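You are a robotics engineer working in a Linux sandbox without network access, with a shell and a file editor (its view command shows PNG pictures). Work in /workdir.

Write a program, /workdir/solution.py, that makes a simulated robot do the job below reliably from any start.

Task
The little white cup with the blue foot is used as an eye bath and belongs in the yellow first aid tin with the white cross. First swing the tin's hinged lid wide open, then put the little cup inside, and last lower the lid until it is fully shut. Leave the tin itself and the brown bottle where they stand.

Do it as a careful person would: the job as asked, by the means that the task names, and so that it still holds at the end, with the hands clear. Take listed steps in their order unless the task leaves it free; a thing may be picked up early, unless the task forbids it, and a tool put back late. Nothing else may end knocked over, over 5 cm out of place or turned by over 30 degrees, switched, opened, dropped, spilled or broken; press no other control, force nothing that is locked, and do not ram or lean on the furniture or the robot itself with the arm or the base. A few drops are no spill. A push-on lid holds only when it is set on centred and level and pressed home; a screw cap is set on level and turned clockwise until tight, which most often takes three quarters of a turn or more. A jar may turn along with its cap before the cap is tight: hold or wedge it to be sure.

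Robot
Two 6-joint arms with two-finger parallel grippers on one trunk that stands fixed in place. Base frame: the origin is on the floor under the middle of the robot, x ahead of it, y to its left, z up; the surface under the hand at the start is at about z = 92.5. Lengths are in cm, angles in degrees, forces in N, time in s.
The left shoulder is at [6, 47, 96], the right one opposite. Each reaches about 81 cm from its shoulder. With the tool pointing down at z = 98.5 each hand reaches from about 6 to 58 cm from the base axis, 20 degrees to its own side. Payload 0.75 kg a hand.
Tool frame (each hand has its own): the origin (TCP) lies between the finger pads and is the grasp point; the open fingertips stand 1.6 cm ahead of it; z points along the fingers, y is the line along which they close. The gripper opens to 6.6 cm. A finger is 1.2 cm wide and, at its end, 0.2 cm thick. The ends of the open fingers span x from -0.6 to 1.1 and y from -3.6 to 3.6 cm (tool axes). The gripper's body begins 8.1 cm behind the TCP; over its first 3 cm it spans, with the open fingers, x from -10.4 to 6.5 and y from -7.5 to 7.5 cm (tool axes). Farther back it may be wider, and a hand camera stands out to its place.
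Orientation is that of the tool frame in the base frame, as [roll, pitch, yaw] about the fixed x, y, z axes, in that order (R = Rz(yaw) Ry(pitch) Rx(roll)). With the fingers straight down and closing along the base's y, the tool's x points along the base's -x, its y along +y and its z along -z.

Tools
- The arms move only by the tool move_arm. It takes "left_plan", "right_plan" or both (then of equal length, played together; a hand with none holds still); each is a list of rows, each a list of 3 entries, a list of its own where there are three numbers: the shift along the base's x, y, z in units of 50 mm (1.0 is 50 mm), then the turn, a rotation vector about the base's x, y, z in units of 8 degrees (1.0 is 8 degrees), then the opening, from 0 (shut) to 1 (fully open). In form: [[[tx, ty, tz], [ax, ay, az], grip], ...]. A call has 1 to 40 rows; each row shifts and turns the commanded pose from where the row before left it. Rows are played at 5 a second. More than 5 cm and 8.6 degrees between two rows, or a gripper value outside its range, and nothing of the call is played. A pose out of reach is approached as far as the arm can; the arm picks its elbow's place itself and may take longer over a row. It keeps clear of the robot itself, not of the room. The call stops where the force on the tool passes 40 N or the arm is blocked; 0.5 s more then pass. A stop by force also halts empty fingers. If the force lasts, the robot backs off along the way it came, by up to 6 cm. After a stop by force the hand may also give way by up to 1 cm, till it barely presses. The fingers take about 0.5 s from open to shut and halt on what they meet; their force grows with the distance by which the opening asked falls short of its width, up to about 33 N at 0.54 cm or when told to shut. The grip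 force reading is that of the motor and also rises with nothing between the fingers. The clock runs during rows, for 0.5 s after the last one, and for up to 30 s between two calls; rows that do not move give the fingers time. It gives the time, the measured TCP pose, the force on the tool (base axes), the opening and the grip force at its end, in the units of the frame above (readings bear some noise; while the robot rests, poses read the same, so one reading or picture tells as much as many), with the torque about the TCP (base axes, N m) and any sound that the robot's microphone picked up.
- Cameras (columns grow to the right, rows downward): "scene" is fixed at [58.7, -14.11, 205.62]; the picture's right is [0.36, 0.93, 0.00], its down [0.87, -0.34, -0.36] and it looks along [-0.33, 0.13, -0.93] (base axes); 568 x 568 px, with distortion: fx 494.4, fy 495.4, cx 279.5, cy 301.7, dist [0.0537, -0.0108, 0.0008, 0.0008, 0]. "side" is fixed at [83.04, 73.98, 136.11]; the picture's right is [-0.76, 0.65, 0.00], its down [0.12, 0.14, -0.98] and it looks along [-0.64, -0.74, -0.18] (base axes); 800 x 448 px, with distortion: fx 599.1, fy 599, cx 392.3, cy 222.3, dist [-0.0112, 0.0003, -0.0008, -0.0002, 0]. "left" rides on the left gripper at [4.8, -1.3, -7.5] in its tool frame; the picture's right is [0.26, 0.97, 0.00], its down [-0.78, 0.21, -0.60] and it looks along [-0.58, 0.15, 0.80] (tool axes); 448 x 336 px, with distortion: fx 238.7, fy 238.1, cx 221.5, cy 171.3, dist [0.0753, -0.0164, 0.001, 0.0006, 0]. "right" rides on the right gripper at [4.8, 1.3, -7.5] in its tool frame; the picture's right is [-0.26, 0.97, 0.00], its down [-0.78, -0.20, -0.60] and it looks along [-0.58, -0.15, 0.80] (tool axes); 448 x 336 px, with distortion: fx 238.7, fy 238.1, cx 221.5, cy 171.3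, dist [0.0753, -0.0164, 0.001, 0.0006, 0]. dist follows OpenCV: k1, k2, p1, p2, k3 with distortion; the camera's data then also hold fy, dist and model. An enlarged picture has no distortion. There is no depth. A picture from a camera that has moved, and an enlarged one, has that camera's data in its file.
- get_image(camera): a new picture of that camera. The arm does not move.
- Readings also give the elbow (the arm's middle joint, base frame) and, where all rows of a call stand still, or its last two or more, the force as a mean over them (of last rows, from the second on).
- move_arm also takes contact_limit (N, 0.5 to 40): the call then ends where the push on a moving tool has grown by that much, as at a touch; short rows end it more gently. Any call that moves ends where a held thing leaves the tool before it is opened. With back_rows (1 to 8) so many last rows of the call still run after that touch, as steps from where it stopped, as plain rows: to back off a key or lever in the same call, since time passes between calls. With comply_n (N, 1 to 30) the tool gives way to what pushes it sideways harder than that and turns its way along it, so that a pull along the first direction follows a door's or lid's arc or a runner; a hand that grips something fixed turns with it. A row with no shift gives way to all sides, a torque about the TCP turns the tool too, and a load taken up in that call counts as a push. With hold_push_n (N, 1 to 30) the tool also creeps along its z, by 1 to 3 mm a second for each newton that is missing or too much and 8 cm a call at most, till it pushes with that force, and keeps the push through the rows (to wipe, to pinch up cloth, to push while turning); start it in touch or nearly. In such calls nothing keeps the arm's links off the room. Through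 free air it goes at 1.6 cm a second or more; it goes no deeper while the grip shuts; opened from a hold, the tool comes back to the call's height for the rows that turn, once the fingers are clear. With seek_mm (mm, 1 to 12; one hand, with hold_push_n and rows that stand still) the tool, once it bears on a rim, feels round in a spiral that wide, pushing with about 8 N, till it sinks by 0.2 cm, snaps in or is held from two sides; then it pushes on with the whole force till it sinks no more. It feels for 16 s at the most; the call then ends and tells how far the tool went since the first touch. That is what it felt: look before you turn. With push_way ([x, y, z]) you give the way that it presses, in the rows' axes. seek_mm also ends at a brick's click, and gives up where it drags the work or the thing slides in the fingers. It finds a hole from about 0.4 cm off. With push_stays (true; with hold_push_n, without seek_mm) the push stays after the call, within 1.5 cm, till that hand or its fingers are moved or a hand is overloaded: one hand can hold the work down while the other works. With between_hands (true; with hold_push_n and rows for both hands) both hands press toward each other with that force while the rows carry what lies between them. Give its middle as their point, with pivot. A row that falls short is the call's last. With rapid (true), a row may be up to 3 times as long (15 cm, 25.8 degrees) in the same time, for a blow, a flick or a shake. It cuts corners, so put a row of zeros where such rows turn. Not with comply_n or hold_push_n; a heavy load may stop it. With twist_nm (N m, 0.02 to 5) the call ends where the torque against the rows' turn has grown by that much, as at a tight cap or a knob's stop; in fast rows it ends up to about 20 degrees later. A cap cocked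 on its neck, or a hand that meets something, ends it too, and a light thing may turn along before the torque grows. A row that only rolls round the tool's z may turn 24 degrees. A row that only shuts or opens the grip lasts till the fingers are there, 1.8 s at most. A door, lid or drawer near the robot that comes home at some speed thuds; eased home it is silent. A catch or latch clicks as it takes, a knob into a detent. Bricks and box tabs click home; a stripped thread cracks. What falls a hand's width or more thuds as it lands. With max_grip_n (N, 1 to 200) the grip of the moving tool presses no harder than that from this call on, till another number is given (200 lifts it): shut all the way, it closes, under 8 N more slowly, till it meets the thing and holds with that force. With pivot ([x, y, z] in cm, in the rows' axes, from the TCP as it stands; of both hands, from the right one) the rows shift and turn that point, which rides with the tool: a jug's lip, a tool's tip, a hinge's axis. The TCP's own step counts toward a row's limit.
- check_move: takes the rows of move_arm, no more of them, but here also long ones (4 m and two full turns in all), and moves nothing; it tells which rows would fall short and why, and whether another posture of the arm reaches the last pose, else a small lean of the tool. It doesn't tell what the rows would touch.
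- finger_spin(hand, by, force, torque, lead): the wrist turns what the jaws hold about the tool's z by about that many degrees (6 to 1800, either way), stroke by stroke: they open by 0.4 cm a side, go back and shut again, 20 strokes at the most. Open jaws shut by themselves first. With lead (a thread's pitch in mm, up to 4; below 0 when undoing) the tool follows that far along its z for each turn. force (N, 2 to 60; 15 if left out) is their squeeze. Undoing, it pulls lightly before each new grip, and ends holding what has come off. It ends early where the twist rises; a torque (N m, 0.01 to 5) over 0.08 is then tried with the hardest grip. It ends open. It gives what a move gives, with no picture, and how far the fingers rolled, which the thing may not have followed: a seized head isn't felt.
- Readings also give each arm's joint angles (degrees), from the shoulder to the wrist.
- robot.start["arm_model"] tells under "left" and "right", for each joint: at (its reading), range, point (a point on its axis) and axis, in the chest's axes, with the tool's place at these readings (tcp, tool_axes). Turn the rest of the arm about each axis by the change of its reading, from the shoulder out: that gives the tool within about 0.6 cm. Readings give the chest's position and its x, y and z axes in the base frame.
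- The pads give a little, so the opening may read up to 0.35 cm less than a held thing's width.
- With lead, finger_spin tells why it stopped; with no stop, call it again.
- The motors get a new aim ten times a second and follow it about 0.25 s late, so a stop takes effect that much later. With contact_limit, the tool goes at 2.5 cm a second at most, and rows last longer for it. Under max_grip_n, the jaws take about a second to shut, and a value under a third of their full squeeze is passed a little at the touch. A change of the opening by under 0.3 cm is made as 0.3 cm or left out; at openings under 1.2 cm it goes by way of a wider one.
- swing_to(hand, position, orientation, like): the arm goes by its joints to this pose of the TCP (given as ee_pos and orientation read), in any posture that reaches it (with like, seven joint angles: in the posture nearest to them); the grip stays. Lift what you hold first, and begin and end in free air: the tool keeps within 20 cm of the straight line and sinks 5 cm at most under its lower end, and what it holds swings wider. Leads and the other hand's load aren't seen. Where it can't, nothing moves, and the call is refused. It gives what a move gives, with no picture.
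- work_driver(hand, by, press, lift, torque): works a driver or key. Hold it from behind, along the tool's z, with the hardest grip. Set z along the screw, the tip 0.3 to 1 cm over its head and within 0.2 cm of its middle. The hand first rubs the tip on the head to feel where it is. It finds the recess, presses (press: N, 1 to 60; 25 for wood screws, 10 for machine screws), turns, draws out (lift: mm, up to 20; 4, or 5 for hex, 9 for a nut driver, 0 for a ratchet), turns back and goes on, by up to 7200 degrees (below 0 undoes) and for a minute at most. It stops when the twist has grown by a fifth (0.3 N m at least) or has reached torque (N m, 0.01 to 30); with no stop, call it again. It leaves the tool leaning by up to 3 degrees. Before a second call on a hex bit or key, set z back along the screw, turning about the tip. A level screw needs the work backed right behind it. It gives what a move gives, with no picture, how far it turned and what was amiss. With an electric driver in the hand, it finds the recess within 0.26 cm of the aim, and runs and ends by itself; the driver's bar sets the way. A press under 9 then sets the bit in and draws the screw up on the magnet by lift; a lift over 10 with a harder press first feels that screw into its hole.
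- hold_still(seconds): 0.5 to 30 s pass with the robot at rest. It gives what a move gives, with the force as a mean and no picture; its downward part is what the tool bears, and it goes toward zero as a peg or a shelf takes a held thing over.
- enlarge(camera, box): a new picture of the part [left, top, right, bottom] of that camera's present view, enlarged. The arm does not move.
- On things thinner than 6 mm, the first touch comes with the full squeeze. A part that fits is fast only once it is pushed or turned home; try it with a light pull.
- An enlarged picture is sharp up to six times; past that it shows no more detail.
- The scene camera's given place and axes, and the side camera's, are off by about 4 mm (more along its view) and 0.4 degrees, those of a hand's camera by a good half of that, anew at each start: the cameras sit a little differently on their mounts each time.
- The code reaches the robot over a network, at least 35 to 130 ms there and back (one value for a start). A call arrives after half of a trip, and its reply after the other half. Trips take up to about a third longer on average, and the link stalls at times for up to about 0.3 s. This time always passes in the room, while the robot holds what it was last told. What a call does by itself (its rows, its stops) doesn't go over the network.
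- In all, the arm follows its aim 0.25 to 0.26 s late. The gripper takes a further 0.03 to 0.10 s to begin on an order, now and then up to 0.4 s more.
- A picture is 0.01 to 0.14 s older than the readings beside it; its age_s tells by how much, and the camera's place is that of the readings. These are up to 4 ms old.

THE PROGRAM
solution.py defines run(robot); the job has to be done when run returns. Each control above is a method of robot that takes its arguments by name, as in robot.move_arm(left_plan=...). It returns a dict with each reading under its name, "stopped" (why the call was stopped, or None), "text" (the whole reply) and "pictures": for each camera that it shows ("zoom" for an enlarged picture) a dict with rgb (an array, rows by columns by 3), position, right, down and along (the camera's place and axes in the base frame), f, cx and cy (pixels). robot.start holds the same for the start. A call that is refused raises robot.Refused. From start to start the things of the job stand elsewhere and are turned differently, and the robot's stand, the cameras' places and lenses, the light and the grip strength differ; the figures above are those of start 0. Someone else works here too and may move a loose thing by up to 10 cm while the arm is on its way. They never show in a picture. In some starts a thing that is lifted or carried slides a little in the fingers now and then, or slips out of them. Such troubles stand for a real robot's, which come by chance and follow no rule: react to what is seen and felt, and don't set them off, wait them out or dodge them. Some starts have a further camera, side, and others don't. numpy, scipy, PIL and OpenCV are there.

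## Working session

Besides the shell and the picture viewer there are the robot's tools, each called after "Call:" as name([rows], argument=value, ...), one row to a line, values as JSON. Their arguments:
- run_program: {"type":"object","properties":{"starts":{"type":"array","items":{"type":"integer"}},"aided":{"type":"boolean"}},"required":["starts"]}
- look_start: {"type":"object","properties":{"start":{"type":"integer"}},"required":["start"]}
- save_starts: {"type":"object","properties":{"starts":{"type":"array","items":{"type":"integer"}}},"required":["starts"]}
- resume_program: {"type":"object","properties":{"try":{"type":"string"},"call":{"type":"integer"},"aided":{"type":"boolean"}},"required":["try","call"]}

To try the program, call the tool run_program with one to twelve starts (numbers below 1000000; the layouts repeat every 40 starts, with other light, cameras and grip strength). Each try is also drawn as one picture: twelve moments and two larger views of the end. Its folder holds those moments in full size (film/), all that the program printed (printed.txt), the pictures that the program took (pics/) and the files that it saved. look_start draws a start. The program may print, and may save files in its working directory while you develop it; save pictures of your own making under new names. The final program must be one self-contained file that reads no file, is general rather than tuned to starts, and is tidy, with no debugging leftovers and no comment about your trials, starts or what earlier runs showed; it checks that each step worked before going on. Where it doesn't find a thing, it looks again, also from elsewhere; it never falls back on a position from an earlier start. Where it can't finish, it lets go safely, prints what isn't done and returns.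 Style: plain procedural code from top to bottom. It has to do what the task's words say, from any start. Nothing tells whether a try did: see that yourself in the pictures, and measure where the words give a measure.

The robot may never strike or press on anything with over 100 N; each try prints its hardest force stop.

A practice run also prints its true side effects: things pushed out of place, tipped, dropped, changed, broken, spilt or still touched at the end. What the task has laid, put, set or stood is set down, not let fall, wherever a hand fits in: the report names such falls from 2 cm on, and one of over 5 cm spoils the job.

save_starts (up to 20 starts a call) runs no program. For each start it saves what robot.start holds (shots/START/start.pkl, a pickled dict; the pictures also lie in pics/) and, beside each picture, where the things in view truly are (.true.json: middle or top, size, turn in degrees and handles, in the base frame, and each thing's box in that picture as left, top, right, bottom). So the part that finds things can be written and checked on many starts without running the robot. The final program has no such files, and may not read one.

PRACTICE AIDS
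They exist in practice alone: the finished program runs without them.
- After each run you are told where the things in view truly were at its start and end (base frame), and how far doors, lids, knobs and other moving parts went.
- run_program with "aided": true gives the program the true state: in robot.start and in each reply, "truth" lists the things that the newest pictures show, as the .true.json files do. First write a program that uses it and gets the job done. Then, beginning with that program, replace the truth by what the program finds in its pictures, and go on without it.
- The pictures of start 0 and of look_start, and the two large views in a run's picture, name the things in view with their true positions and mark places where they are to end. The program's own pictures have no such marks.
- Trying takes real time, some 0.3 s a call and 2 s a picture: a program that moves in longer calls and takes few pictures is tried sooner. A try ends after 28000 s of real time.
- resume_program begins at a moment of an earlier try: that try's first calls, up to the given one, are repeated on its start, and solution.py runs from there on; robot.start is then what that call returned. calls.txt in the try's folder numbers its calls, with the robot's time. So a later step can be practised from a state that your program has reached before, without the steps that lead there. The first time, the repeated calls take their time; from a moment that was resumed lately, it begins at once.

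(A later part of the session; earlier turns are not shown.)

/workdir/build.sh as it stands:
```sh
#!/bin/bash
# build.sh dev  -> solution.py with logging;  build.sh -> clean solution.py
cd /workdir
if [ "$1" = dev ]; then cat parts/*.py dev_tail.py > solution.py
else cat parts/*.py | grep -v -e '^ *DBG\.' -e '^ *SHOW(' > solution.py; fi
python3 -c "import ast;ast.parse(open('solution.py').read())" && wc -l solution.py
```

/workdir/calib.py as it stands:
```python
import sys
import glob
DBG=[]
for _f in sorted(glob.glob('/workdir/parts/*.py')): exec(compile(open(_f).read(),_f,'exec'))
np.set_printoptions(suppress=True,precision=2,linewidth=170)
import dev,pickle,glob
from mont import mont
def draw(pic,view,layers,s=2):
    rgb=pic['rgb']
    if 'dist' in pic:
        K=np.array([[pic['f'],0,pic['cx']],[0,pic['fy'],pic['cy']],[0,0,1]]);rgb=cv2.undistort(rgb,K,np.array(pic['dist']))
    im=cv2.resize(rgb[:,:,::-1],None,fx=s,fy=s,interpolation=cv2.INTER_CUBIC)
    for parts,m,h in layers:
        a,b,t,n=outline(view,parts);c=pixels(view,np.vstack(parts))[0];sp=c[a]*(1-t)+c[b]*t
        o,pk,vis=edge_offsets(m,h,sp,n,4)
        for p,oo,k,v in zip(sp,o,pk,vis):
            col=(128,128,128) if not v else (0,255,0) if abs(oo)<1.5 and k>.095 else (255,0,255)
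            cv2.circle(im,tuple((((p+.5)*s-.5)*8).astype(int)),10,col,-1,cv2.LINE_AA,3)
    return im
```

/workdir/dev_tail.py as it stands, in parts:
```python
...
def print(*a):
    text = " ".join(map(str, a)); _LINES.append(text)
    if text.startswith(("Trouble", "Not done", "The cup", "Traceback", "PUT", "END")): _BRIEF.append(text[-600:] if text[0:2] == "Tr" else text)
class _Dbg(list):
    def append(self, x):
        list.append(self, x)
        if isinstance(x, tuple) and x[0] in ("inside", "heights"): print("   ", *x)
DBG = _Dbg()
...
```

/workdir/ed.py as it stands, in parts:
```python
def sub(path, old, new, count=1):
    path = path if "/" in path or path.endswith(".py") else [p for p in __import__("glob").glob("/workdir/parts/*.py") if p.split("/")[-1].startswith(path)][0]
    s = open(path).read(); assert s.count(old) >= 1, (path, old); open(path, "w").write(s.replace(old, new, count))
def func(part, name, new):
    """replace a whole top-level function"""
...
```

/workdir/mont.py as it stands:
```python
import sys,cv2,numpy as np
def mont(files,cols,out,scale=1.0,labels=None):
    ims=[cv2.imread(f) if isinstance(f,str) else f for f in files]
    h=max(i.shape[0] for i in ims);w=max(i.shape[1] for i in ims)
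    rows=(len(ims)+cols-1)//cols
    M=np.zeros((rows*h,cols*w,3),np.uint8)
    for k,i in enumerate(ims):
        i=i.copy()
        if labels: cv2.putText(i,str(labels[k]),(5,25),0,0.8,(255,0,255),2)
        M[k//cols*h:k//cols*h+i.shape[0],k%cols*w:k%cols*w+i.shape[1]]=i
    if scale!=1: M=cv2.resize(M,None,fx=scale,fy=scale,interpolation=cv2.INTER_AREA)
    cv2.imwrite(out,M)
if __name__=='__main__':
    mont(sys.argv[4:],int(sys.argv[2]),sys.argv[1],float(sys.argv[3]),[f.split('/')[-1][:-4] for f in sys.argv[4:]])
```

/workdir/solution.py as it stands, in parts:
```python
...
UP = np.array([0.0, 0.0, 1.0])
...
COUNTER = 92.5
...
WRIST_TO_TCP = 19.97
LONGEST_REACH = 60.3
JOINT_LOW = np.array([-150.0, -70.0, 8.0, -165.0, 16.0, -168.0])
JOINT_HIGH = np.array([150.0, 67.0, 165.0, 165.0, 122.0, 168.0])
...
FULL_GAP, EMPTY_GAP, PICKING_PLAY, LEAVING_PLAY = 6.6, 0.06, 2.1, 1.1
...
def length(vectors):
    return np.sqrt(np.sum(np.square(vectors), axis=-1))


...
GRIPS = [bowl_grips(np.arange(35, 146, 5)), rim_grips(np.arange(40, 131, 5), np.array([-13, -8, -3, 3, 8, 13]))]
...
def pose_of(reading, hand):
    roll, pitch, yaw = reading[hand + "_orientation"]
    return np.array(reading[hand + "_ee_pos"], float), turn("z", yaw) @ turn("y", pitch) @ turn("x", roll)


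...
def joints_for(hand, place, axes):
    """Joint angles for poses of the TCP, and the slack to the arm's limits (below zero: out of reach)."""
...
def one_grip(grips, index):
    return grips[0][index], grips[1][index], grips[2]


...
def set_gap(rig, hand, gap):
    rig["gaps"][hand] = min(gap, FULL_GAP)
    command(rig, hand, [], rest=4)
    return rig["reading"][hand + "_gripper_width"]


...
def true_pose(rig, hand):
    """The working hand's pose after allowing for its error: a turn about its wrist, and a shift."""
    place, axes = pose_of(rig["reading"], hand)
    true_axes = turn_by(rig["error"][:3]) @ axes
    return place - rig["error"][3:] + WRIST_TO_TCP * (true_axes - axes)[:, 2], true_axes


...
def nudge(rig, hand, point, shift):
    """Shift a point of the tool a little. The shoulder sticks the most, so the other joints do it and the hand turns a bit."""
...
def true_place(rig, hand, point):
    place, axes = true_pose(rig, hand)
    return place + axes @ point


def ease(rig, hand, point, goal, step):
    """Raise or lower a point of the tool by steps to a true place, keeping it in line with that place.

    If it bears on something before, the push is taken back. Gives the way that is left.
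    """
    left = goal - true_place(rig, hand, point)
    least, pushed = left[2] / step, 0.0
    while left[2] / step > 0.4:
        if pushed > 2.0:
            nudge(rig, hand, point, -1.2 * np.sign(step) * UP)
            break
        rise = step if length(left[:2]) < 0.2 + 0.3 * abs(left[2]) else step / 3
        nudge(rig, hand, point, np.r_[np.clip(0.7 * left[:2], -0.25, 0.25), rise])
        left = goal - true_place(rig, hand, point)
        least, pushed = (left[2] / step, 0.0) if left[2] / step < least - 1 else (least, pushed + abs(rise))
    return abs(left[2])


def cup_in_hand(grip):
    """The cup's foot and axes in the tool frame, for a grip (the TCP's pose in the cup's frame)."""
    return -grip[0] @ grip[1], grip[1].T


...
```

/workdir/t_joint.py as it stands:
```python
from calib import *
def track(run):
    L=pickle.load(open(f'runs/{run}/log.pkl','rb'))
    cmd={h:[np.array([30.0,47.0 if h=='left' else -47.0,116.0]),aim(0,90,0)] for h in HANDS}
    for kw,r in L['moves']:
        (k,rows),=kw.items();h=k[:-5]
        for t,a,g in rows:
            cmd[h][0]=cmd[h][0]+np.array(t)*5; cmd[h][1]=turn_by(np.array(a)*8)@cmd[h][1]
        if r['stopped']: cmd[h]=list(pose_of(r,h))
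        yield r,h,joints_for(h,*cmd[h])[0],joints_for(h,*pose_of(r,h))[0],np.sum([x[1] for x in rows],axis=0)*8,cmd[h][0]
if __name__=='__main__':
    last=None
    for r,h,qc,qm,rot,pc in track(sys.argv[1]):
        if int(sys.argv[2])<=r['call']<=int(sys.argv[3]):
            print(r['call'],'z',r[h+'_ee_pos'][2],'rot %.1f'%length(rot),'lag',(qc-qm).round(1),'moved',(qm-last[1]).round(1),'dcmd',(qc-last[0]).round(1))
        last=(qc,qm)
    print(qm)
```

```bash
cd /workdir; export OMP_NUM_THREADS=1; grep -h -e heights runs/023_*/log.txt | cut -c1-330 | head -80; cat t_ease.py; cat tr2.py
```

```text
    heights [ 1.77  2.06  2.14  2.16  1.77  1.41  0.95  0.85  0.77  0.82  0.67  0.14  0.11 -0.34] xy [0.47 0.43 0.2  0.01 0.05 0.05 0.08 0.18 0.13 0.11 0.07 0.08 0.08 0.07]
    heights [-1.81 -1.25 -0.77  0.01] xy [0.15 0.09 0.07 0.07]
    heights [5.   4.75 4.61 4.26 3.99 3.88 3.61 3.45 3.36 3.35 3.34 3.33 3.33 3.31 3.32 3.31 3.31 3.29 3.28] xy [0.   0.03 0.1  0.05 0.08 0.02 0.03 0.07 0.04 0.03 0.03 0.04 0.03 0.03 0.03 0.02 0.02 0.03 0.03]
    heights [ 1.3   1.22  1.66  1.42  1.13  0.43  0.3   0.3  -0.16] xy [0.24 0.25 0.15 0.13 0.02 0.06 0.09 0.13 0.19]
    heights [-1.81 -1.52 -0.32 -0.3   0.52] xy [0.14 0.11 0.19 0.12 0.11]
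    heights [5.   4.78 4.77 4.4  4.11 3.99 4.   4.   3.98 3.98 3.98 3.97 3.99 3.97] xy [0.   0.13 0.17 0.08 0.06 0.08 0.05 0.05 0.06 0.06 0.06 0.07 0.06 0.08]
    heights [ 1.25  0.98  0.45 -0.01] xy [0.17 0.06 0.14 0.19]
    heights [-1.81 -1.14 -0.3  -0.23] xy [0.12 0.16 0.14 0.17]
    heights [5.   4.99 4.83 4.52 4.35 4.12 4.11 4.13 4.12 4.12 4.11 4.12 4.12 4.12 4.12] xy [0.   0.05 0.11 0.04 0.07 0.17 0.16 0.15 0.03 0.12 0.1  0.12 0.14 0.09 0.08]
    heights [1.45 1.31 1.15 0.8  0.57 0.41 0.13 0.04] xy [0.08 0.05 0.04 0.08 0.07 0.11 0.1  0.02]
    heights [-1.82 -1.34 -0.66  0.1 ] xy [0.07 0.07 0.07 0.07]
    heights [5.   4.87 4.61 4.27 4.14 3.95 3.93 3.93 3.91 3.91 3.91 3.92 3.91 3.9  3.91] xy [0.   0.27 0.27 0.21 0.12 0.03 0.17 0.08 0.07 0.06 0.06 0.04 0.04 0.03 0.02]
    heights [ 1.38  0.83  0.68  0.15 -0.15] xy [0.16 0.1  0.01 0.12 0.07]
    heights [-1.82 -1.53 -0.86 -0.43 -0.37  0.66] xy [0.08 0.01 0.03 0.17 0.1  0.11]
    heights [5.   4.82 4.27 4.15 4.01 3.96 3.97 3.96 3.97 3.96 3.95 3.94 3.94 3.93] xy [0.   0.08 0.05 0.06 0.09 0.2  0.19 0.16 0.15 0.15 0.06 0.05 0.06 0.06]
    heights [1.24 1.26 1.18 1.07 0.71 0.48 0.49 0.14 0.15 0.08] xy [0.26 0.18 0.12 0.15 0.12 0.04 0.07 0.1  0.09 0.05]
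    heights [-1.82 -1.64 -1.32 -0.72  0.  ] xy [0.06 0.03 0.11 0.05 0.05]
    heights [5.   4.78 4.44 3.82 3.8  3.47 3.42 3.23 3.23 3.23 3.23 3.23 3.23 3.22 3.22] xy [0.   0.14 0.07 0.04 0.04 0.04 0.03 0.14 0.14 0.11 0.1  0.06 0.04 0.04 0.03]
    heights [4.57 4.28 4.1  3.77 3.51 3.12 3.12 2.84 2.84 2.85 2.86 2.87 2.88 2.86 2.86 2.87 2.86] xy [0.09 0.03 0.04 0.04 0.05 0.13 0.13 0.16 0.17 0.13 0.09 0.09 0.07 0.08 0.07 0.04 0.02]
    heights [-1.82 -1.25 -1.   -0.34  0.47] xy [0.   0.08 0.01 0.11 0.05]
    heights [1.44 1.46 1.35 1.19 0.79 0.31 0.33 0.24 0.26 0.04] xy [0.23 0.12 0.1  0.11 0.05 0.04 0.02 0.08 0.03 0.05]
    heights [-1.82 -1.66 -1.12 -0.33  0.39] xy [0.   0.07 0.07 0.03 0.03]
    heights [5.   4.92 4.62 4.43 4.19 3.89 3.74 3.75 3.74 3.74 3.75 3.74 3.75 3.72 3.72] xy [0.   0.13 0.13 0.14 0.05 0.07 0.07 0.07 0.06 0.06 0.04 0.04 0.03 0.03 0.01]
    heights [ 1.75  1.57  1.53  1.41  1.12  0.85  0.19 -0.11] xy [0.15 0.14 0.1  0.05 0.09 0.11 0.07 0.05]
    heights [-1.82 -1.14 -0.15] xy [0.07 0.2  0.12]
    heights [5.   4.98 4.76 4.32 4.21 4.2  4.18 4.17 4.19 4.19 4.2  4.19 4.19] xy [0.   0.03 0.09 0.06 0.07 0.14 0.26 0.15 0.1  0.05 0.17 0.11 0.09]
    heights [1.74 1.49 1.53 1.12 0.93 0.4  0.02] xy [0.17 0.16 0.13 0.09 0.09 0.06 0.02]
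    heights [-1.81 -0.66 -0.6   0.01] xy [0.1  0.08 0.06 0.05]
    heights [5.   4.31 4.02 3.93 3.42 3.38 3.37 3.39 3.37 3.37 3.37 3.36 3.36 3.36] xy [0.   0.11 0.06 0.   0.01 0.07 0.08 0.03 0.03 0.03 0.01 0.02 0.01 0.01]
    heights [1.28 1.23 0.7  0.6  0.37 0.07] xy [0.12 0.06 0.06 0.1  0.07 0.06]
    heights [-1.82 -1.67 -0.61 -0.11] xy [0.07 0.11 0.11 0.05]
    heights [5.   4.79 4.59 4.41 4.09 3.92 3.78 3.77 3.77 3.75 3.74 3.72 3.72 3.72 3.71 3.68] xy [0.   0.04 0.04 0.07 0.08 0.12 0.04 0.1  0.11 0.02 0.09 0.06 0.05 0.18 0.08 0.09]
    heights [1.2  0.59 0.45 0.  ] xy [0.23 0.1  0.06 0.07]
    heights [-1.81 -1.55 -0.82 -0.5   0.58] xy [0.11 0.05 0.06 0.07 0.09]
    heights [5.   4.74 4.5  4.44 3.89 3.66 3.63 3.64 3.66 3.67 3.68 3.71 3.71 3.71 3.72 3.74] xy [0.   0.03 0.04 0.09 0.04 0.02 0.03 0.06 0.08 0.08 0.14 0.02 0.02 0.07 0.12 0.06]
    heights [4.64 4.28 3.83 3.14 3.   2.76 2.68 2.67 2.67 2.65 2.65 2.65 2.65 2.64 2.58] xy [0.04 0.06 0.1  0.03 0.02 0.06 0.23 0.25 0.23 0.15 0.11 0.05 0.03 0.02 0.17]
    heights [-1.81 -1.65 -0.86 -0.37 -0.05] xy [0.09 0.11 0.04 0.11 0.04]
    heights [ 1.57  1.21  0.87 -0.02] xy [0.08 0.12 0.14 0.06]
    heights [-1.82 -1.3  -0.45  0.12] xy [0.08 0.09 0.1  0.05]
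    heights [5.   4.98 4.55 4.42 4.21 4.06 4.06 4.05 4.05 4.04 4.05 4.05 4.05 4.05] xy [0.   0.2  0.09 0.07 0.08 0.07 0.14 0.11 0.1  0.09 0.05 0.12 0.18 0.17]
    heights [5.   4.58 4.64 4.43 4.23 3.76 3.66 3.53 3.52 3.53 3.52 3.54 3.55 3.54 3.53] xy [0.   0.16 0.11 0.03 0.06 0.07 0.11 0.04 0.05 0.04 0.05 0.08 0.08 0.06 0.02]
    heights [5.   5.05 5.11 5.1  5.15 4.47 4.41 4.13 4.01 4.   4.01 4.   3.99 4.   3.99 3.99 3.99] xy [0.   0.03 0.08 0.11 0.08 0.03 0.11 0.07 0.05 0.06 0.07 0.05 0.03 0.04 0.03 0.03 0.02]
    heights [5.   4.99 5.01 4.82 4.38 3.99 3.98 3.76 3.63 3.63 3.63 3.63 3.63 3.61 3.62 3.62 3.61 3.62] xy [0.   0.02 0.1  0.09 0.07 0.02 0.08 0.04 0.02 0.01 0.01 0.01 0.02 0.09 0.08 0.08 0.08 0.08]
# play-model robot: test ease() from logged set-down poses
from t_joint import *
import calib
LO=np.array([-.3,-3.2,-1.0,-.6,-1.0,-.8]); HI=np.array([.3,.4,1.2,.6,.3,.8])
rnd=np.random.default_rng(0)
class Rob:
    def __init__(s,h,qc,qm): s.h=h; s.cmd=list(tool_pose(h,qc)); s.q=qm.copy(); s.n=0; s.qc=qc
    def read(s):
        p,A=tool_pose(s.h,s.q); return {s.h+'_ee_pos':p,s.h+'_orientation':Rotation.from_matrix(A).as_euler('xyz',degrees=True),'stopped':None,s.h+'_gripper_width':1}
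    def move_arm(s,**kw):
        (k,rows),=kw.items(); s.n+=1; noise=rnd.normal(size=6)*[.03,.1,.2,.2,.2,.2]
        for t,a,g in rows:
            s.cmd=[s.cmd[0]+np.array(t)*5,turn_by(np.array(a)*8)@s.cmd[1]]
            s.qc=joints_for(s.h,*s.cmd)[0]; s.q=np.clip(s.q,s.qc+noise-HI,s.qc+noise-LO)
        return s.read()
res=[]
for run in sorted(glob.glob('runs/02[02]_start*')+glob.glob('runs/019_start*')):
    run=run[5:]; L=pickle.load(open(f'runs/{run}/log.pkl','rb'))
    fs=L['fits']; T=list(track(run))
    for f,g in zip(fs,fs[1:]):
        if f['state'] and 'set_cup_down' in f['state'][2] and f['state'][0]['held'] and not (g['state'][0]['held']):
            r,h,qc,qm,_,_=[t for t in T if t[0]['call']<f['call']][-1]
            rig=f['state'][0]; rob=Rob(h,qc,qm); rig['robot']=rob; rig['reading']=rob.read()
            foot=cup_in_hand(rig['held']['grip'])[0]; A0=true_pose(rig,h)[1]
            goal=true_place(rig,h,foot)+np.r_[rnd.normal(size=2)*.3,-1.4]; DBG.clear()
            left=ease(rig,h,foot,goal,-.25); W=np.array([d[1] for d in DBG])
            tilt=length(turn_between(A0,true_pose(rig,h)[1])); n=rob.n
            DBG.clear(); ease(rig,h,np.zeros(3),true_pose(rig,h)[0]+1.8*UP,.6); U=np.array([d[1] for d in DBG])
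            print(run,'q',qm.round(0),'calls',n,'end',W[-1],'xy0 %.2f'%length(W[0,:2]),'maxstep %.2f'%np.diff(W[:,2]).max(),'rise %.2f'%(-np.diff(W[:,2]).min()),'turn %.1f'%tilt,'| up',rob.n-n,'xy max %.2f'%length(U[:,:2]).max())
import pickle,numpy as np,sys
np.set_printoptions(suppress=True,precision=2,linewidth=200)
L=pickle.load(open(f'runs/{sys.argv[1]}/log.pkl','rb'))
for kw,r in L['moves']:
    if int(sys.argv[2])<=r['call']<=int(sys.argv[3]):
        (k,rows),=kw.items();h=k[:-5];T=r['truth'] or []
        cup=[(t['centre'],t.get('tilt')) for t in T if t['name']=='egg cup']
        rolls=[(t['centre'],t.get('tilt')) for t in T if t['name']=='bandage roll']
        near=min(rolls,key=lambda t:np.hypot(*np.subtract(t[0],cup[0][0])[:2])) if rolls and cup else ''
        print(r['call'],(np.sum([x[0] for x in rows],axis=0)*5),np.array(r[h+'_ee_pos']),np.round(r[h+'_force']).astype(int),r[h+'_gripper_width'],*cup,near,[t['centre'][:2] for t in T if t['name']=='first aid tin'] if len(sys.argv)>4 else '')
```

```bash
cd /workdir; cat > exp_336.py <<'E'


def run(robot):
    np.set_printoptions(suppress=True, precision=2, linewidth=200)
    st = robot.start
    grip = one_grip(GRIPS[0], (0, 21))
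    foot = cup_in_hand(grip)[0]
    def show(r):
        P, A = pose_of(r, "left")
        cup = [(t["centre"], t.get("tilt")) for t in r.get("truth") or [] if t["name"] == "egg cup"]
        print(P + A @ foot, np.array(r["left_joint angles"]).round(1)[[0, 1, 3, 4, 5, 6]], np.round(r["left_force"]), r["left_gripper_width"], *cup, (r.get("stopped") or "")[:60])
    show(st)
    class R:
        Refused = robot.Refused
        def move_arm(self, **kw):
            r = robot.move_arm(**kw); show(r); return r
    rig = {"robot": R(), "reading": st, "gaps": {"left": 0.0}, "held": {"hand": "left", "grip": grip}, "hand": "left", "at work": False, "error": np.zeros(6), "sighting": None}
    try:
        print(ease(rig, "left", foot, np.array([57, 28, COUNTER + 0.2 - 3]), -0.25))
        rig["held"] = None
        set_gap(rig, "left", FULL_GAP)
        print(ease(rig, "left", np.zeros(3), true_pose(rig, "left")[0] + 1.8 * UP, 0.6))
    except Unfinished as e:
        print("Trouble", e)
E
cat old/clean2.py exp_336.py > solution.py
```

```text
(no output)
```

Call:
resume_program(try="027_start336", call=180, aided=true)

```text
start 336: the program ran to its end; ended at 349 s after 35 calls; force stops 1, the hardest at 43 N; side effects: none; picture: runs/029_start336/film.png
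truly, at the start (base frame, cm): first aid tin lid middle [34.4, 17.1, 107.8], turned to -0.0 degrees (shut 0.0, open 100.0); egg cup middle [32.1, -13.7, 95.1], turned -4.0 degrees; first aid tin middle [34.3, 17.2, 99.5], turned 68.0 degrees; medicine bottle middle [48.9, -20.0, 101.0], turned -90.0 degrees; toaster lever middle [71.0, -38.9, 104.7], slid to -0.0 (shut 0.0, open 7.2); glass carafe middle [70.0, -60.0, 106.0], turned -90.0 degrees
truly, at the end (base frame, cm): first aid tin lid middle [26.3, 20.0, 112.0], turned to 99.5 degrees (shut 0.0, open 100.0); egg cup middle [55.9, 27.8, 95.1], turned -7.0 degrees; first aid tin middle [33.3, 17.0, 99.5], turned 67.0 degrees; bandage roll middle [36.0, 23.5, 96.4]; bandage roll middle [33.3, 17.0, 96.4]; pill organiser middle [80.0, 25.0, 96.6], turned -90.0 degrees; bandage roll middle [30.6, 10.6, 96.4]; medicine bottle middle [48.9, -20.0, 101.0], turned -90.0 degrees; toaster lever middle [71.0, -38.9, 104.7], slid to -0.0 (shut 0.0, open 7.2); glass carafe middle [70.0, -60.0, 106.0], turned -90.0 degrees
truly, parts that move: first aid tin lid turns from 0 (shut) to 100 (open) degrees: -0 at the start, -0 to 99.5 on the way, 99.5 at the end; toaster lever slides from 0 (shut) to 72 (open) mm: -0 at the start, -0 to -0 on the way, -0 at the end; dishwasher program dial turns from 0 (shut) to 240 (open) degrees: 0 at the start, 0 to 0 on the way, 0 at the end; kitchen light switch turns from 0 (shut) to 90 (open) degrees: 0 at the start, 0 to 0 on the way, 0 at the end
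 15.1  12.8 106.5  54.1  17.5 110.1] [14.  2. 12.] 4.14 ([56.6, 28.1, 95.2], 2) 
[57.07 28.14 92.28] [ 15.3  12.7 106.9  54.4  17.1 109.8] [15.  1. 13.] 4.13 ([56.6, 28.0, 95.2], 3) 
[57.08 28.11 92.18] [ 15.8  12.5 107.7  55.9  15.2 108.4] [16.  2. 13.] 4.1 ([56.5, 28.0, 95.2], 3) 
[57.03 28.11 92.07] [ 16.5  12.4 108.1  53.5  13.8 111. ] [13.  3. 12.] 4.07 ([56.4, 27.9, 95.2], 4) 
[57.1  28.11 91.98] [ 17.   12.4 108.5  53.2  12.2 111.3] [13.  3. 15.] 4.07 ([56.4, 27.9, 95.2], 3) 
[56.91 27.9  91.68] [ 17.8  12.4 109.5  55.4  10.4 109.3] [ 9.  6. 12.] 3.95 ([56.2, 27.7, 95.3], 5) 
[56.95 27.93 91.54] [ 18.6  12.3 110.1  53.7   7.8 111.3] [13.  3. 12.] 3.95 ([56.2, 27.6, 95.3], 6) 
[56.97 27.98 91.37] [ 19.3  12.3 110.9  55.1   5.4 110.2] [ 8.  6. 11.] 3.92 ([56.1, 27.6, 95.3], 5) 
[56.84 28.09 91.07] [ 20.1  12.4 111.8  52.2   3.1 113.4] [10.  6. 10.] 3.82 ([56.0, 27.5, 95.3], 5) 
[56.86 27.96 91.32] [ 21.9  12.1 113.   52.   -1.2 111.1] [11. 10. 15.] 3.78 ([55.7, 27.1, 95.5], 9) 
[56.86 27.97 91.34] [ 21.9  12.  113.1  51.   -1.3 112.1] [ 9.  8. 17.] 3.78 ([55.7, 27.1, 95.5], 9) 
[56.85 27.98 91.36] [ 21.9  12.  113.1  47.7  -1.5 115.3] [14.  8. 17.] 3.78 ([55.7, 27.1, 95.5], 9) 
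[56.84 27.97 91.37] [ 22.   11.9 113.2  46.8  -1.6 116.1] [13.  6. 18.] 3.78 ([55.7, 27.1, 95.6], 9) 
[56.82 27.95 91.38] [ 22.   11.9 113.3  46.1  -1.6 116.9] [16.  5. 16.] 3.78 ([55.7, 27.1, 95.6], 9) 
[56.82 27.96 91.41] [ 22.   11.9 113.3  44.   -1.6 118.9] [17.  5. 18.] 3.78 ([55.7, 27.1, 95.6], 9) 
[56.87 28.05 91.48] [ 22.1  11.8 113.6  42.8  -2.4 120.1] [20.  7. 19.] 3.78 ([55.7, 27.2, 95.7], 10) 
[56.86 28.05 91.5 ] [ 22.1  11.7 113.6  42.5  -2.4 120.5] [16.  2. 18.] 3.78 ([55.7, 27.2, 95.7], 10) 
[56.86 28.06 91.5 ] [ 22.1  11.7 113.6  42.7  -2.4 120.2] [17.  3. 16.] 3.78 ([55.7, 27.2, 95.7], 10) 
[56.85 28.05 91.5 ] [ 22.   11.7 113.6  41.9  -2.3 121.2] [ 4.  4. 16.] 3.78 ([55.7, 27.2, 95.7], 10) 
1.8010892004235473
[56.86 28.05 91.5 ] [ 22.   11.7 113.6  41.6  -2.3 121.5] [ 4.  4. 16.] 6.58 ([55.9, 27.8, 95.1], 0) 
[57.08 28.36 91.86] [ 22.6  11.5 114.3  44.6  -5.3 118.6] [-0. 12. 26.] 6.58 ([55.9, 27.8, 95.1], 0) 
[57.13 28.43 92.1 ] [ 23.   11.3 114.8  46.1  -7.  117.1] [-6. -0.  2.] 6.58 ([55.9, 27.8, 95.1], 0) stopped in row 3 (left hand): the force on the tool passed i
Trouble the left arm was stopped (stopped in row 3 (left hand): the force on the tool passed its limit at 43 N (the readings are from after the stop); the commanded pose is now the measured one)
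```

```bash
cd /workdir; cp old/clean2.py solution.py; cat runs/029_start336/printed.txt
```

```text
[57.02 28.09 94.06] [ 11.6  13.6 100.7  51.3  30.6 111.6] [4. 1. 6.] 4.2 ([56.9, 28.2, 96.7], 1) 
[56.96 28.09 93.71] [ 11.7  13.6 101.4  52.3  29.8 111. ] [5. 1. 6.] 4.2 ([56.8, 28.2, 96.3], 1) 
[56.97 28.06 93.47] [ 12.1  13.6 101.8  52.   28.7 111. ] [5. 1. 4.] 4.2 ([56.8, 28.2, 96.1], 2) 
[56.95 27.87 93.3 ] [ 12.5  13.6 102.4  52.7  27.5 110.4] [4. 2. 4.] 4.2 ([56.7, 27.9, 95.9], 2) 
[57.02 27.96 92.98] [ 12.9  13.7 102.9  52.5  26.1 110.6] [5. 1. 5.] 4.2 ([56.8, 28.0, 95.6], 3) 
[57.02 28.13 92.7 ] [ 13.   13.7 103.5  52.8  25.  110.1] [6. 1. 6.] 4.2 ([56.8, 28.2, 95.3], 3) 
[57.13 27.95 92.62] [ 13.5  13.7 103.9  53.1  23.6 110. ] [7. 1. 6.] 4.2 ([56.8, 28.0, 95.2], 4) 
[57.16 27.93 92.61] [ 13.6  13.7 104.   53.7  23.4 109.5] [5. 2. 7.] 4.2 ([56.8, 28.0, 95.2], 4) 
[57.21 27.95 92.54] [ 13.8  13.7 104.3  53.8  22.5 109.9] [ 8. -0.  6.] 4.19 ([56.9, 28.0, 95.2], 3) 
[57.16 28.01 92.52] [ 13.9  13.6 104.3  53.1  22.4 110.8] [11. -1.  9.] 4.19 ([56.8, 28.0, 95.2], 3) 
[57.11 28.02 92.55] [ 13.9  13.3 104.8  53.8  21.8 110.1] [16. -3. 11.] 4.19 ([56.8, 28.0, 95.2], 3) 
[57.07 28.03 92.54] [ 14.2  13.1 105.3  54.5  20.9 109.4] [11. -1. 12.] 4.19 ([56.7, 28.0, 95.2], 3) 
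[57.09 28.08 92.49] [ 14.4  13.  105.5  53.3  20.2 110.8] [15. -1. 12.] 4.19 ([56.7, 28.1, 95.2], 3) 
[57.18 28.16 92.38] [ 14.8  13.  106.1  53.7  18.6 110.3] [15.  0. 13.] 4.16 ([56.7, 28.1, 95.2], 2) 
[57.19 28.14 92.33] [ 15.1  12.8 106.5  54.1  17.5 110.1] [14.  2. 12.] 4.14 ([56.6, 28.1, 95.2], 2) 
[57.07 28.14 92.28] [ 15.3  12.7 106.9  54.4  17.1 109.8] [15.  1. 13.] 4.13 ([56.6, 28.0, 95.2], 3) 
[57.08 28.11 92.18] [ 15.8  12.5 107.7  55.9  15.2 108.4] [16.  2. 13.] 4.1 ([56.5, 28.0, 95.2], 3) 
[57.03 28.11 92.07] [ 16.5  12.4 108.1  53.5  13.8 111. ] [13.  3. 12.] 4.07 ([56.4, 27.9, 95.2], 4) 
[57.1  28.11 91.98] [ 17.   12.4 108.5  53.2  12.2 111.3] [13.  3. 15.] 4.07 ([56.4, 27.9, 95.2], 3) 
[56.91 27.9  91.68] [ 17.8  12.4 109.5  55.4  10.4 109.3] [ 9.  6. 12.] 3.95 ([56.2, 27.7, 95.3], 5) 
[56.95 27.93 91.54] [ 18.6  12.3 110.1  53.7   7.8 111.3] [13.  3. 12.] 3.95 ([56.2, 27.6, 95.3], 6) 
[56.97 27.98 91.37] [ 19.3  12.3 110.9  55.1   5.4 110.2] [ 8.  6. 11.] 3.92 ([56.1, 27.6, 95.3], 5) 
[56.84 28.09 91.07] [ 20.1  12.4 111.8  52.2   3.1 113.4] [10.  6. 10.] 3.82 ([56.0, 27.5, 95.3], 5) 
[56.86 27.96 91.32] [ 21.9  12.1 113.   52.   -1.2 111.1] [11. 10. 15.] 3.78 ([55.7, 27.1, 95.5], 9) 
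[56.86 27.97 91.34] [ 21.9  12.  113.1  51.   -1.3 112.1] [ 9.  8. 17.] 3.78 ([55.7, 27.1, 95.5], 9) 
[56.85 27.98 91.36] [ 21.9  12.  113.1  47.7  -1.5 115.3] [14.  8. 17.] 3.78 ([55.7, 27.1, 95.5], 9) 
[56.84 27.97 91.37] [ 22.   11.9 113.2  46.8  -1.6 116.1] [13.  6. 18.] 3.78 ([55.7, 27.1, 95.6], 9) 
[56.82 27.95 91.38] [ 22.   11.9 113.3  46.1  -1.6 116.9] [16.  5. 16.] 3.78 ([55.7, 27.1, 95.6], 9) 
[56.82 27.96 91.41] [ 22.   11.9 113.3  44.   -1.6 118.9] [17.  5. 18.] 3.78 ([55.7, 27.1, 95.6], 9) 
[56.87 28.05 91.48] [ 22.1  11.8 113.6  42.8  -2.4 120.1] [20.  7. 19.] 3.78 ([55.7, 27.2, 95.7], 10) 
[56.86 28.05 91.5 ] [ 22.1  11.7 113.6  42.5  -2.4 120.5] [16.  2. 18.] 3.78 ([55.7, 27.2, 95.7], 10) 
[56.86 28.06 91.5 ] [ 22.1  11.7 113.6  42.7  -2.4 120.2] [17.  3. 16.] 3.78 ([55.7, 27.2, 95.7], 10) 
[56.85 28.05 91.5 ] [ 22.   11.7 113.6  41.9  -2.3 121.2] [ 4.  4. 16.] 3.78 ([55.7, 27.2, 95.7], 10) 
1.8010892004235473
[56.86 28.05 91.5 ] [ 22.   11.7 113.6  41.6  -2.3 121.5] [ 4.  4. 16.] 6.58 ([55.9, 27.8, 95.1], 0) 
[57.08 28.36 91.86] [ 22.6  11.5 114.3  44.6  -5.3 118.6] [-0. 12. 26.] 6.58 ([55.9, 27.8, 95.1], 0) 
[57.13 28.43 92.1 ] [ 23.   11.3 114.8  46.1  -7.  117.1] [-6. -0.  2.] 6.58 ([55.9, 27.8, 95.1], 0) stopped in row 3 (left hand): the force on the tool passed i
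Trouble the left arm was stopped (stopped in row 3 (left hand): the force on the tool passed its limit at 43 N (the readings are from after the stop); the commanded pose is now the measured one)
```

```bash
cd /workdir; export OMP_NUM_THREADS=1; cmp solution.py old/clean2.py && echo "solution is clean2"; diff -r parts old/parts7 && echo "parts = parts7"; cat ed.py
python3 - <<'E'
from ed import *
func("f","ease",'''def ease(rig, hand, point, goal, step):
    """Raise or lower a point of the tool by steps to a true place, keeping it in line with that place.

    Where it bears on something before, or the wrist is nearly straight and could flip over, the last of the push
    is taken back. Gives the way that is left.
    """
    left = goal - true_place(rig, hand, point)
    least, pushed = abs(left[2]), 0.0
    DBG.append(("ways", [left]))
    while left[2] / step > 0.4:
        rise = step if length(left[:2]) < 0.2 + 0.3 * abs(left[2]) else step / 3
        nudge(rig, hand, point, np.r_[np.clip(0.7 * left[:2], -0.25, 0.25), rise])
        left = goal - true_place(rig, hand, point)
        least, pushed = (abs(left[2]), 0.0) if abs(left[2]) < least - 0.5 else (least, pushed + abs(rise))
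        DBG.append(("ways", DBG.pop()[1] + [left]))
        straight = joints_for(hand, *pose_of(rig["reading"], hand))[0][4] < LEAST_BEND
        if left[2] / step > 0.4 and (pushed > 2.0 or straight):
            nudge(rig, hand, point, -1.2 * np.sign(step) * UP)
            break
    DBG.append(("heights", -np.array(DBG[-1][1])[:, 2], "xy", length(np.array(DBG[-1][1])[:, :2])))
    return abs(left[2])
''')
sub("a","LONGEST_REACH = 60.3\n","LONGEST_REACH, LEAST_BEND = 60.3, 13.0\n")
E
./build.sh; sed -n '/^def ease/,/^def cup_in_hand/p' solution.py; cp solution.py old/cand3.py; cat old/cand3.py exp_336.py > solution.py
```

```text
solution is clean2
parts = parts7
def sub(path, old, new, count=1):
    path = path if "/" in path or path.endswith(".py") else [p for p in __import__("glob").glob("/workdir/parts/*.py") if p.split("/")[-1].startswith(path)][0]
    s = open(path).read(); assert s.count(old) >= 1, (path, old); open(path, "w").write(s.replace(old, new, count))
def func(part, name, new):
    """replace a whole top-level function"""
    import glob, re
    path = [p for p in glob.glob("/workdir/parts/*.py") if p.split("/")[-1].startswith(part)][0]
    s = open(path).read(); i = s.index(f"def {name}(")
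    m = re.search(r"\n\n\n(?=\S)", s[i:]); j = i + m.start() if m else len(s.rstrip("\n"))
    if new.strip(): s = s[:i] + new.strip("\n") + s[j:]
    else: s = s[:i] + s[j + 3:]
    open(path, "w").write(s)
1613 solution.py
def ease(rig, hand, point, goal, step):
    """Raise or lower a point of the tool by steps to a true place, keeping it in line with that place.

    Where it bears on something before, or the wrist is nearly straight and could flip over, the last of the push
    is taken back. Gives the way that is left.
    """
    left = goal - true_place(rig, hand, point)
    least, pushed = abs(left[2]), 0.0
    while left[2] / step > 0.4:
        rise = step if length(left[:2]) < 0.2 + 0.3 * abs(left[2]) else step / 3
        nudge(rig, hand, point, np.r_[np.clip(0.7 * left[:2], -0.25, 0.25), rise])
        left = goal - true_place(rig, hand, point)
        least, pushed = (abs(left[2]), 0.0) if abs(left[2]) < least - 0.5 else (least, pushed + abs(rise))
        straight = joints_for(hand, *pose_of(rig["reading"], hand))[0][4] < LEAST_BEND
        if left[2] / step > 0.4 and (pushed > 2.0 or straight):
            nudge(rig, hand, point, -1.2 * np.sign(step) * UP)
            break
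    return abs(left[2])


def cup_in_hand(grip):
```

Call:
resume_program(try="027_start336", call=180, aided=true)

```text
start 336: the program ran to its end; ended at 331 s after 21 calls; force stops 0; side effects: none; picture: runs/030_start336/film.png
truly, at the start (base frame, cm): first aid tin lid middle [34.4, 17.1, 107.8], turned to -0.0 degrees (shut 0.0, open 100.0); egg cup middle [32.1, -13.7, 95.1], turned -4.0 degrees; first aid tin middle [34.3, 17.2, 99.5], turned 68.0 degrees; medicine bottle middle [48.9, -20.0, 101.0], turned -90.0 degrees; toaster lever middle [71.0, -38.9, 104.7], slid to -0.0 (shut 0.0, open 7.2); glass carafe middle [70.0, -60.0, 106.0], turned -90.0 degrees
truly, at the end (base frame, cm): first aid tin lid middle [26.8, 20.3, 112.0], turned to 99.0 degrees (shut 0.0, open 100.0); egg cup middle [55.8, 27.8, 95.1], turned -15.0 degrees; first aid tin middle [33.7, 17.2, 99.5], turned 66.0 degrees; bandage roll middle [36.6, 23.6, 96.4]; bandage roll middle [33.7, 17.2, 96.4]; pill organiser middle [80.0, 25.0, 96.6], turned -90.0 degrees; bandage roll middle [30.9, 10.8, 96.4]; medicine bottle middle [48.9, -20.0, 101.0], turned -90.0 degrees; toaster lever middle [71.0, -38.9, 104.7], slid to -0.0 (shut 0.0, open 7.2); glass carafe middle [70.0, -60.0, 106.0], turned -90.0 degrees; kitchen light switch middle [87.7, 27.0, 129.0], turned to 0.0 degrees (shut 0.0, open 90.0)
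truly, parts that move: first aid tin lid turns from 0 (shut) to 100 (open) degrees: -0 at the start, -0 to 99 on the way, 99 at the end; toaster lever slides from 0 (shut) to 72 (open) mm: -0 at the start, -0 to -0 on the way, -0 at the end; kitchen light switch turns from 0 (shut) to 90 (open) degrees: 0 at the start, 0 to 0 on the way, 0 at the end
[57.03 28.07 94.07] [ 11.6  13.6 100.7  51.3  30.6 111.6] [4. 2. 6.] 4.2 ([56.9, 28.2, 96.7], 1) 
[56.94 28.09 93.72] [ 11.7  13.6 101.4  52.3  29.8 111. ] [6. 0. 5.] 4.2 ([56.8, 28.2, 96.3], 1) 
[57.02 28.04 93.46] [ 12.1  13.6 102.   52.6  28.3 110.5] [5. 1. 4.] 4.2 ([56.8, 28.1, 96.1], 2) 
[56.98 27.91 93.33] [ 12.5  13.7 102.2  52.2  27.7 111. ] [5. 1. 5.] 4.2 ([56.8, 28.0, 95.9], 2) 
[57.03 27.94 93.11] [ 12.8  13.7 102.7  52.6  26.4 110.5] [ 5. -0.  6.] 4.2 ([56.8, 28.0, 95.7], 2) 
[56.88 28.05 92.71] [ 12.9  13.7 103.4  52.8  25.8 110.3] [5. 0. 6.] 4.2 ([56.7, 28.1, 95.3], 2) 
[57.12 28.08 92.58] [ 13.4  13.7 103.9  53.   23.8 110.3] [ 8. -0.  7.] 4.2 ([56.8, 28.1, 95.2], 3) 
[57.24 27.98 92.6 ] [ 13.8  13.7 104.1  53.   22.6 110.2] [ 9. -0.  7.] 4.2 ([56.9, 28.0, 95.2], 4) 
[57.22 28.   92.56] [ 13.8  13.6 104.2  53.1  22.3 110.6] [10. -0.  7.] 4.19 ([56.9, 28.1, 95.2], 3) 
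[57.18 28.02 92.56] [ 13.8  13.5 104.6  53.9  22.  109.8] [15. -1.  9.] 4.19 ([56.8, 28.1, 95.2], 3) 
[57.04 28.11 92.52] [ 14.   13.2 105.   53.1  21.5 110.9] [12.  1.  8.] 4.19 ([56.7, 28.1, 95.2], 3) 
[57.11 28.06 92.5 ] [ 14.4  13.1 105.3  53.2  20.5 110.9] [12.  1.  9.] 4.19 ([56.7, 28.1, 95.2], 3) 
[57.1  28.05 92.5 ] [ 14.5  12.9 105.9  55.2  19.5 108.7] [15. -1. 12.] 4.19 ([56.7, 28.1, 95.2], 4) 
[57.09 28.16 92.42] [ 15.   12.8 106.3  53.2  18.1 111. ] [15.  1. 12.] 4.16 ([56.6, 28.1, 95.2], 3) 
[57.15 28.15 92.34] [ 15.4  12.7 106.6  52.7  16.9 111.5] [14.  3. 11.] 4.14 ([56.6, 28.0, 95.2], 3) 
[56.14 27.82 92.25] [ 13.9  12.8 105.6  52.9  23.6 110.6] [-12.   1.   2.] 4.12 ([55.9, 27.8, 95.1], 0) 
2.6449886788309414
[56.12 27.85 92.24] [ 13.9  12.8 105.4  52.3  23.7 111.4] [-5.  1. -2.] 6.59 ([55.8, 27.8, 95.1], 0) 
[55.54 27.74 91.84] [ 13.2  13.3 104.7  51.9  27.4 110.8] [-15.   1.  -2.] 6.59 ([55.8, 27.8, 95.1], 0) 
[55.94 27.69 92.52] [ 12.8  13.4 103.5  51.6  28.5 111.2] [-15.   2.  -3.] 6.59 ([55.8, 27.8, 95.1], 0) 
[55.95 27.68 93.1 ] [ 12.   13.5 102.1  51.5  31.3 111.2] [-16.   1.  -2.] 6.59 ([55.8, 27.8, 95.1], 0) 
[55.8  27.65 93.52] [ 11.3  13.6 101.   51.6  34.  111.2] [-15.   2.  -4.] 6.59 ([55.8, 27.8, 95.1], 0) 
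[55.89 27.53 94.35] [ 10.7  13.7  99.5  51.7  36.5 111.1] [-16.   2.  -3.] 6.59 ([55.8, 27.8, 95.1], 0) 
0.3100000000000023
```

```bash
cd /workdir; ./build.sh; cat runs/030_start336/printed.txt
```

```text
1613 solution.py
[57.03 28.07 94.07] [ 11.6  13.6 100.7  51.3  30.6 111.6] [4. 2. 6.] 4.2 ([56.9, 28.2, 96.7], 1) 
[56.94 28.09 93.72] [ 11.7  13.6 101.4  52.3  29.8 111. ] [6. 0. 5.] 4.2 ([56.8, 28.2, 96.3], 1) 
[57.02 28.04 93.46] [ 12.1  13.6 102.   52.6  28.3 110.5] [5. 1. 4.] 4.2 ([56.8, 28.1, 96.1], 2) 
[56.98 27.91 93.33] [ 12.5  13.7 102.2  52.2  27.7 111. ] [5. 1. 5.] 4.2 ([56.8, 28.0, 95.9], 2) 
[57.03 27.94 93.11] [ 12.8  13.7 102.7  52.6  26.4 110.5] [ 5. -0.  6.] 4.2 ([56.8, 28.0, 95.7], 2) 
[56.88 28.05 92.71] [ 12.9  13.7 103.4  52.8  25.8 110.3] [5. 0. 6.] 4.2 ([56.7, 28.1, 95.3], 2) 
[57.12 28.08 92.58] [ 13.4  13.7 103.9  53.   23.8 110.3] [ 8. -0.  7.] 4.2 ([56.8, 28.1, 95.2], 3) 
[57.24 27.98 92.6 ] [ 13.8  13.7 104.1  53.   22.6 110.2] [ 9. -0.  7.] 4.2 ([56.9, 28.0, 95.2], 4) 
[57.22 28.   92.56] [ 13.8  13.6 104.2  53.1  22.3 110.6] [10. -0.  7.] 4.19 ([56.9, 28.1, 95.2], 3) 
[57.18 28.02 92.56] [ 13.8  13.5 104.6  53.9  22.  109.8] [15. -1.  9.] 4.19 ([56.8, 28.1, 95.2], 3) 
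[57.04 28.11 92.52] [ 14.   13.2 105.   53.1  21.5 110.9] [12.  1.  8.] 4.19 ([56.7, 28.1, 95.2], 3) 
[57.11 28.06 92.5 ] [ 14.4  13.1 105.3  53.2  20.5 110.9] [12.  1.  9.] 4.19 ([56.7, 28.1, 95.2], 3) 
[57.1  28.05 92.5 ] [ 14.5  12.9 105.9  55.2  19.5 108.7] [15. -1. 12.] 4.19 ([56.7, 28.1, 95.2], 4) 
[57.09 28.16 92.42] [ 15.   12.8 106.3  53.2  18.1 111. ] [15.  1. 12.] 4.16 ([56.6, 28.1, 95.2], 3) 
[57.15 28.15 92.34] [ 15.4  12.7 106.6  52.7  16.9 111.5] [14.  3. 11.] 4.14 ([56.6, 28.0, 95.2], 3) 
[56.14 27.82 92.25] [ 13.9  12.8 105.6  52.9  23.6 110.6] [-12.   1.   2.] 4.12 ([55.9, 27.8, 95.1], 0) 
2.6449886788309414
[56.12 27.85 92.24] [ 13.9  12.8 105.4  52.3  23.7 111.4] [-5.  1. -2.] 6.59 ([55.8, 27.8, 95.1], 0) 
[55.54 27.74 91.84] [ 13.2  13.3 104.7  51.9  27.4 110.8] [-15.   1.  -2.] 6.59 ([55.8, 27.8, 95.1], 0) 
[55.94 27.69 92.52] [ 12.8  13.4 103.5  51.6  28.5 111.2] [-15.   2.  -3.] 6.59 ([55.8, 27.8, 95.1], 0) 
[55.95 27.68 93.1 ] [ 12.   13.5 102.1  51.5  31.3 111.2] [-16.   1.  -2.] 6.59 ([55.8, 27.8, 95.1], 0) 
[55.8  27.65 93.52] [ 11.3  13.6 101.   51.6  34.  111.2] [-15.   2.  -4.] 6.59 ([55.8, 27.8, 95.1], 0) 
[55.89 27.53 94.35] [ 10.7  13.7  99.5  51.7  36.5 111.1] [-16.   2.  -3.] 6.59 ([55.8, 27.8, 95.1], 0) 
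0.3100000000000023
```

```bash
cd /workdir
ls runs/027_start335/pics | grep png | tr '\n' ' '; cd runs/027_start335/pics; python3 /workdir/mont.py /workdir/m.png 4 1.0 $(ls *_left.png *_right.png | sort | sed -n '3,18p')
```

```text
000_left.png 000_right.png 000_scene.png 000_side.png 001_scene.png 002_zoom.png 007_left.png 008_zoom.png 012_left.png 019_left.png 022_left.png 033_left.png 056_left.png 065_scene.png 069_left.png 070_zoom.png 074_left.png 078_left.png 082_left.png 087_left.png 103_left.png 115_scene.png 119_left.png 120_zoom.png 125_left.png 128_left.png 133_scene.png 137_left.png 138_zoom.png 143_left.png 147_left.png 152_left.png 156_left.png 162_left.png 182_left.png 208_scene.png 220_scene.png 221_zoom.png 225_left.png 231_left.png 237_left.png 248_left.png 253_left.png 261_left.png 266_left.png 275_left.png 279_left.png 303_scene.png 304_zoom.png 310_left.png 314_left.png 361_scene.png 364_left.png 
```

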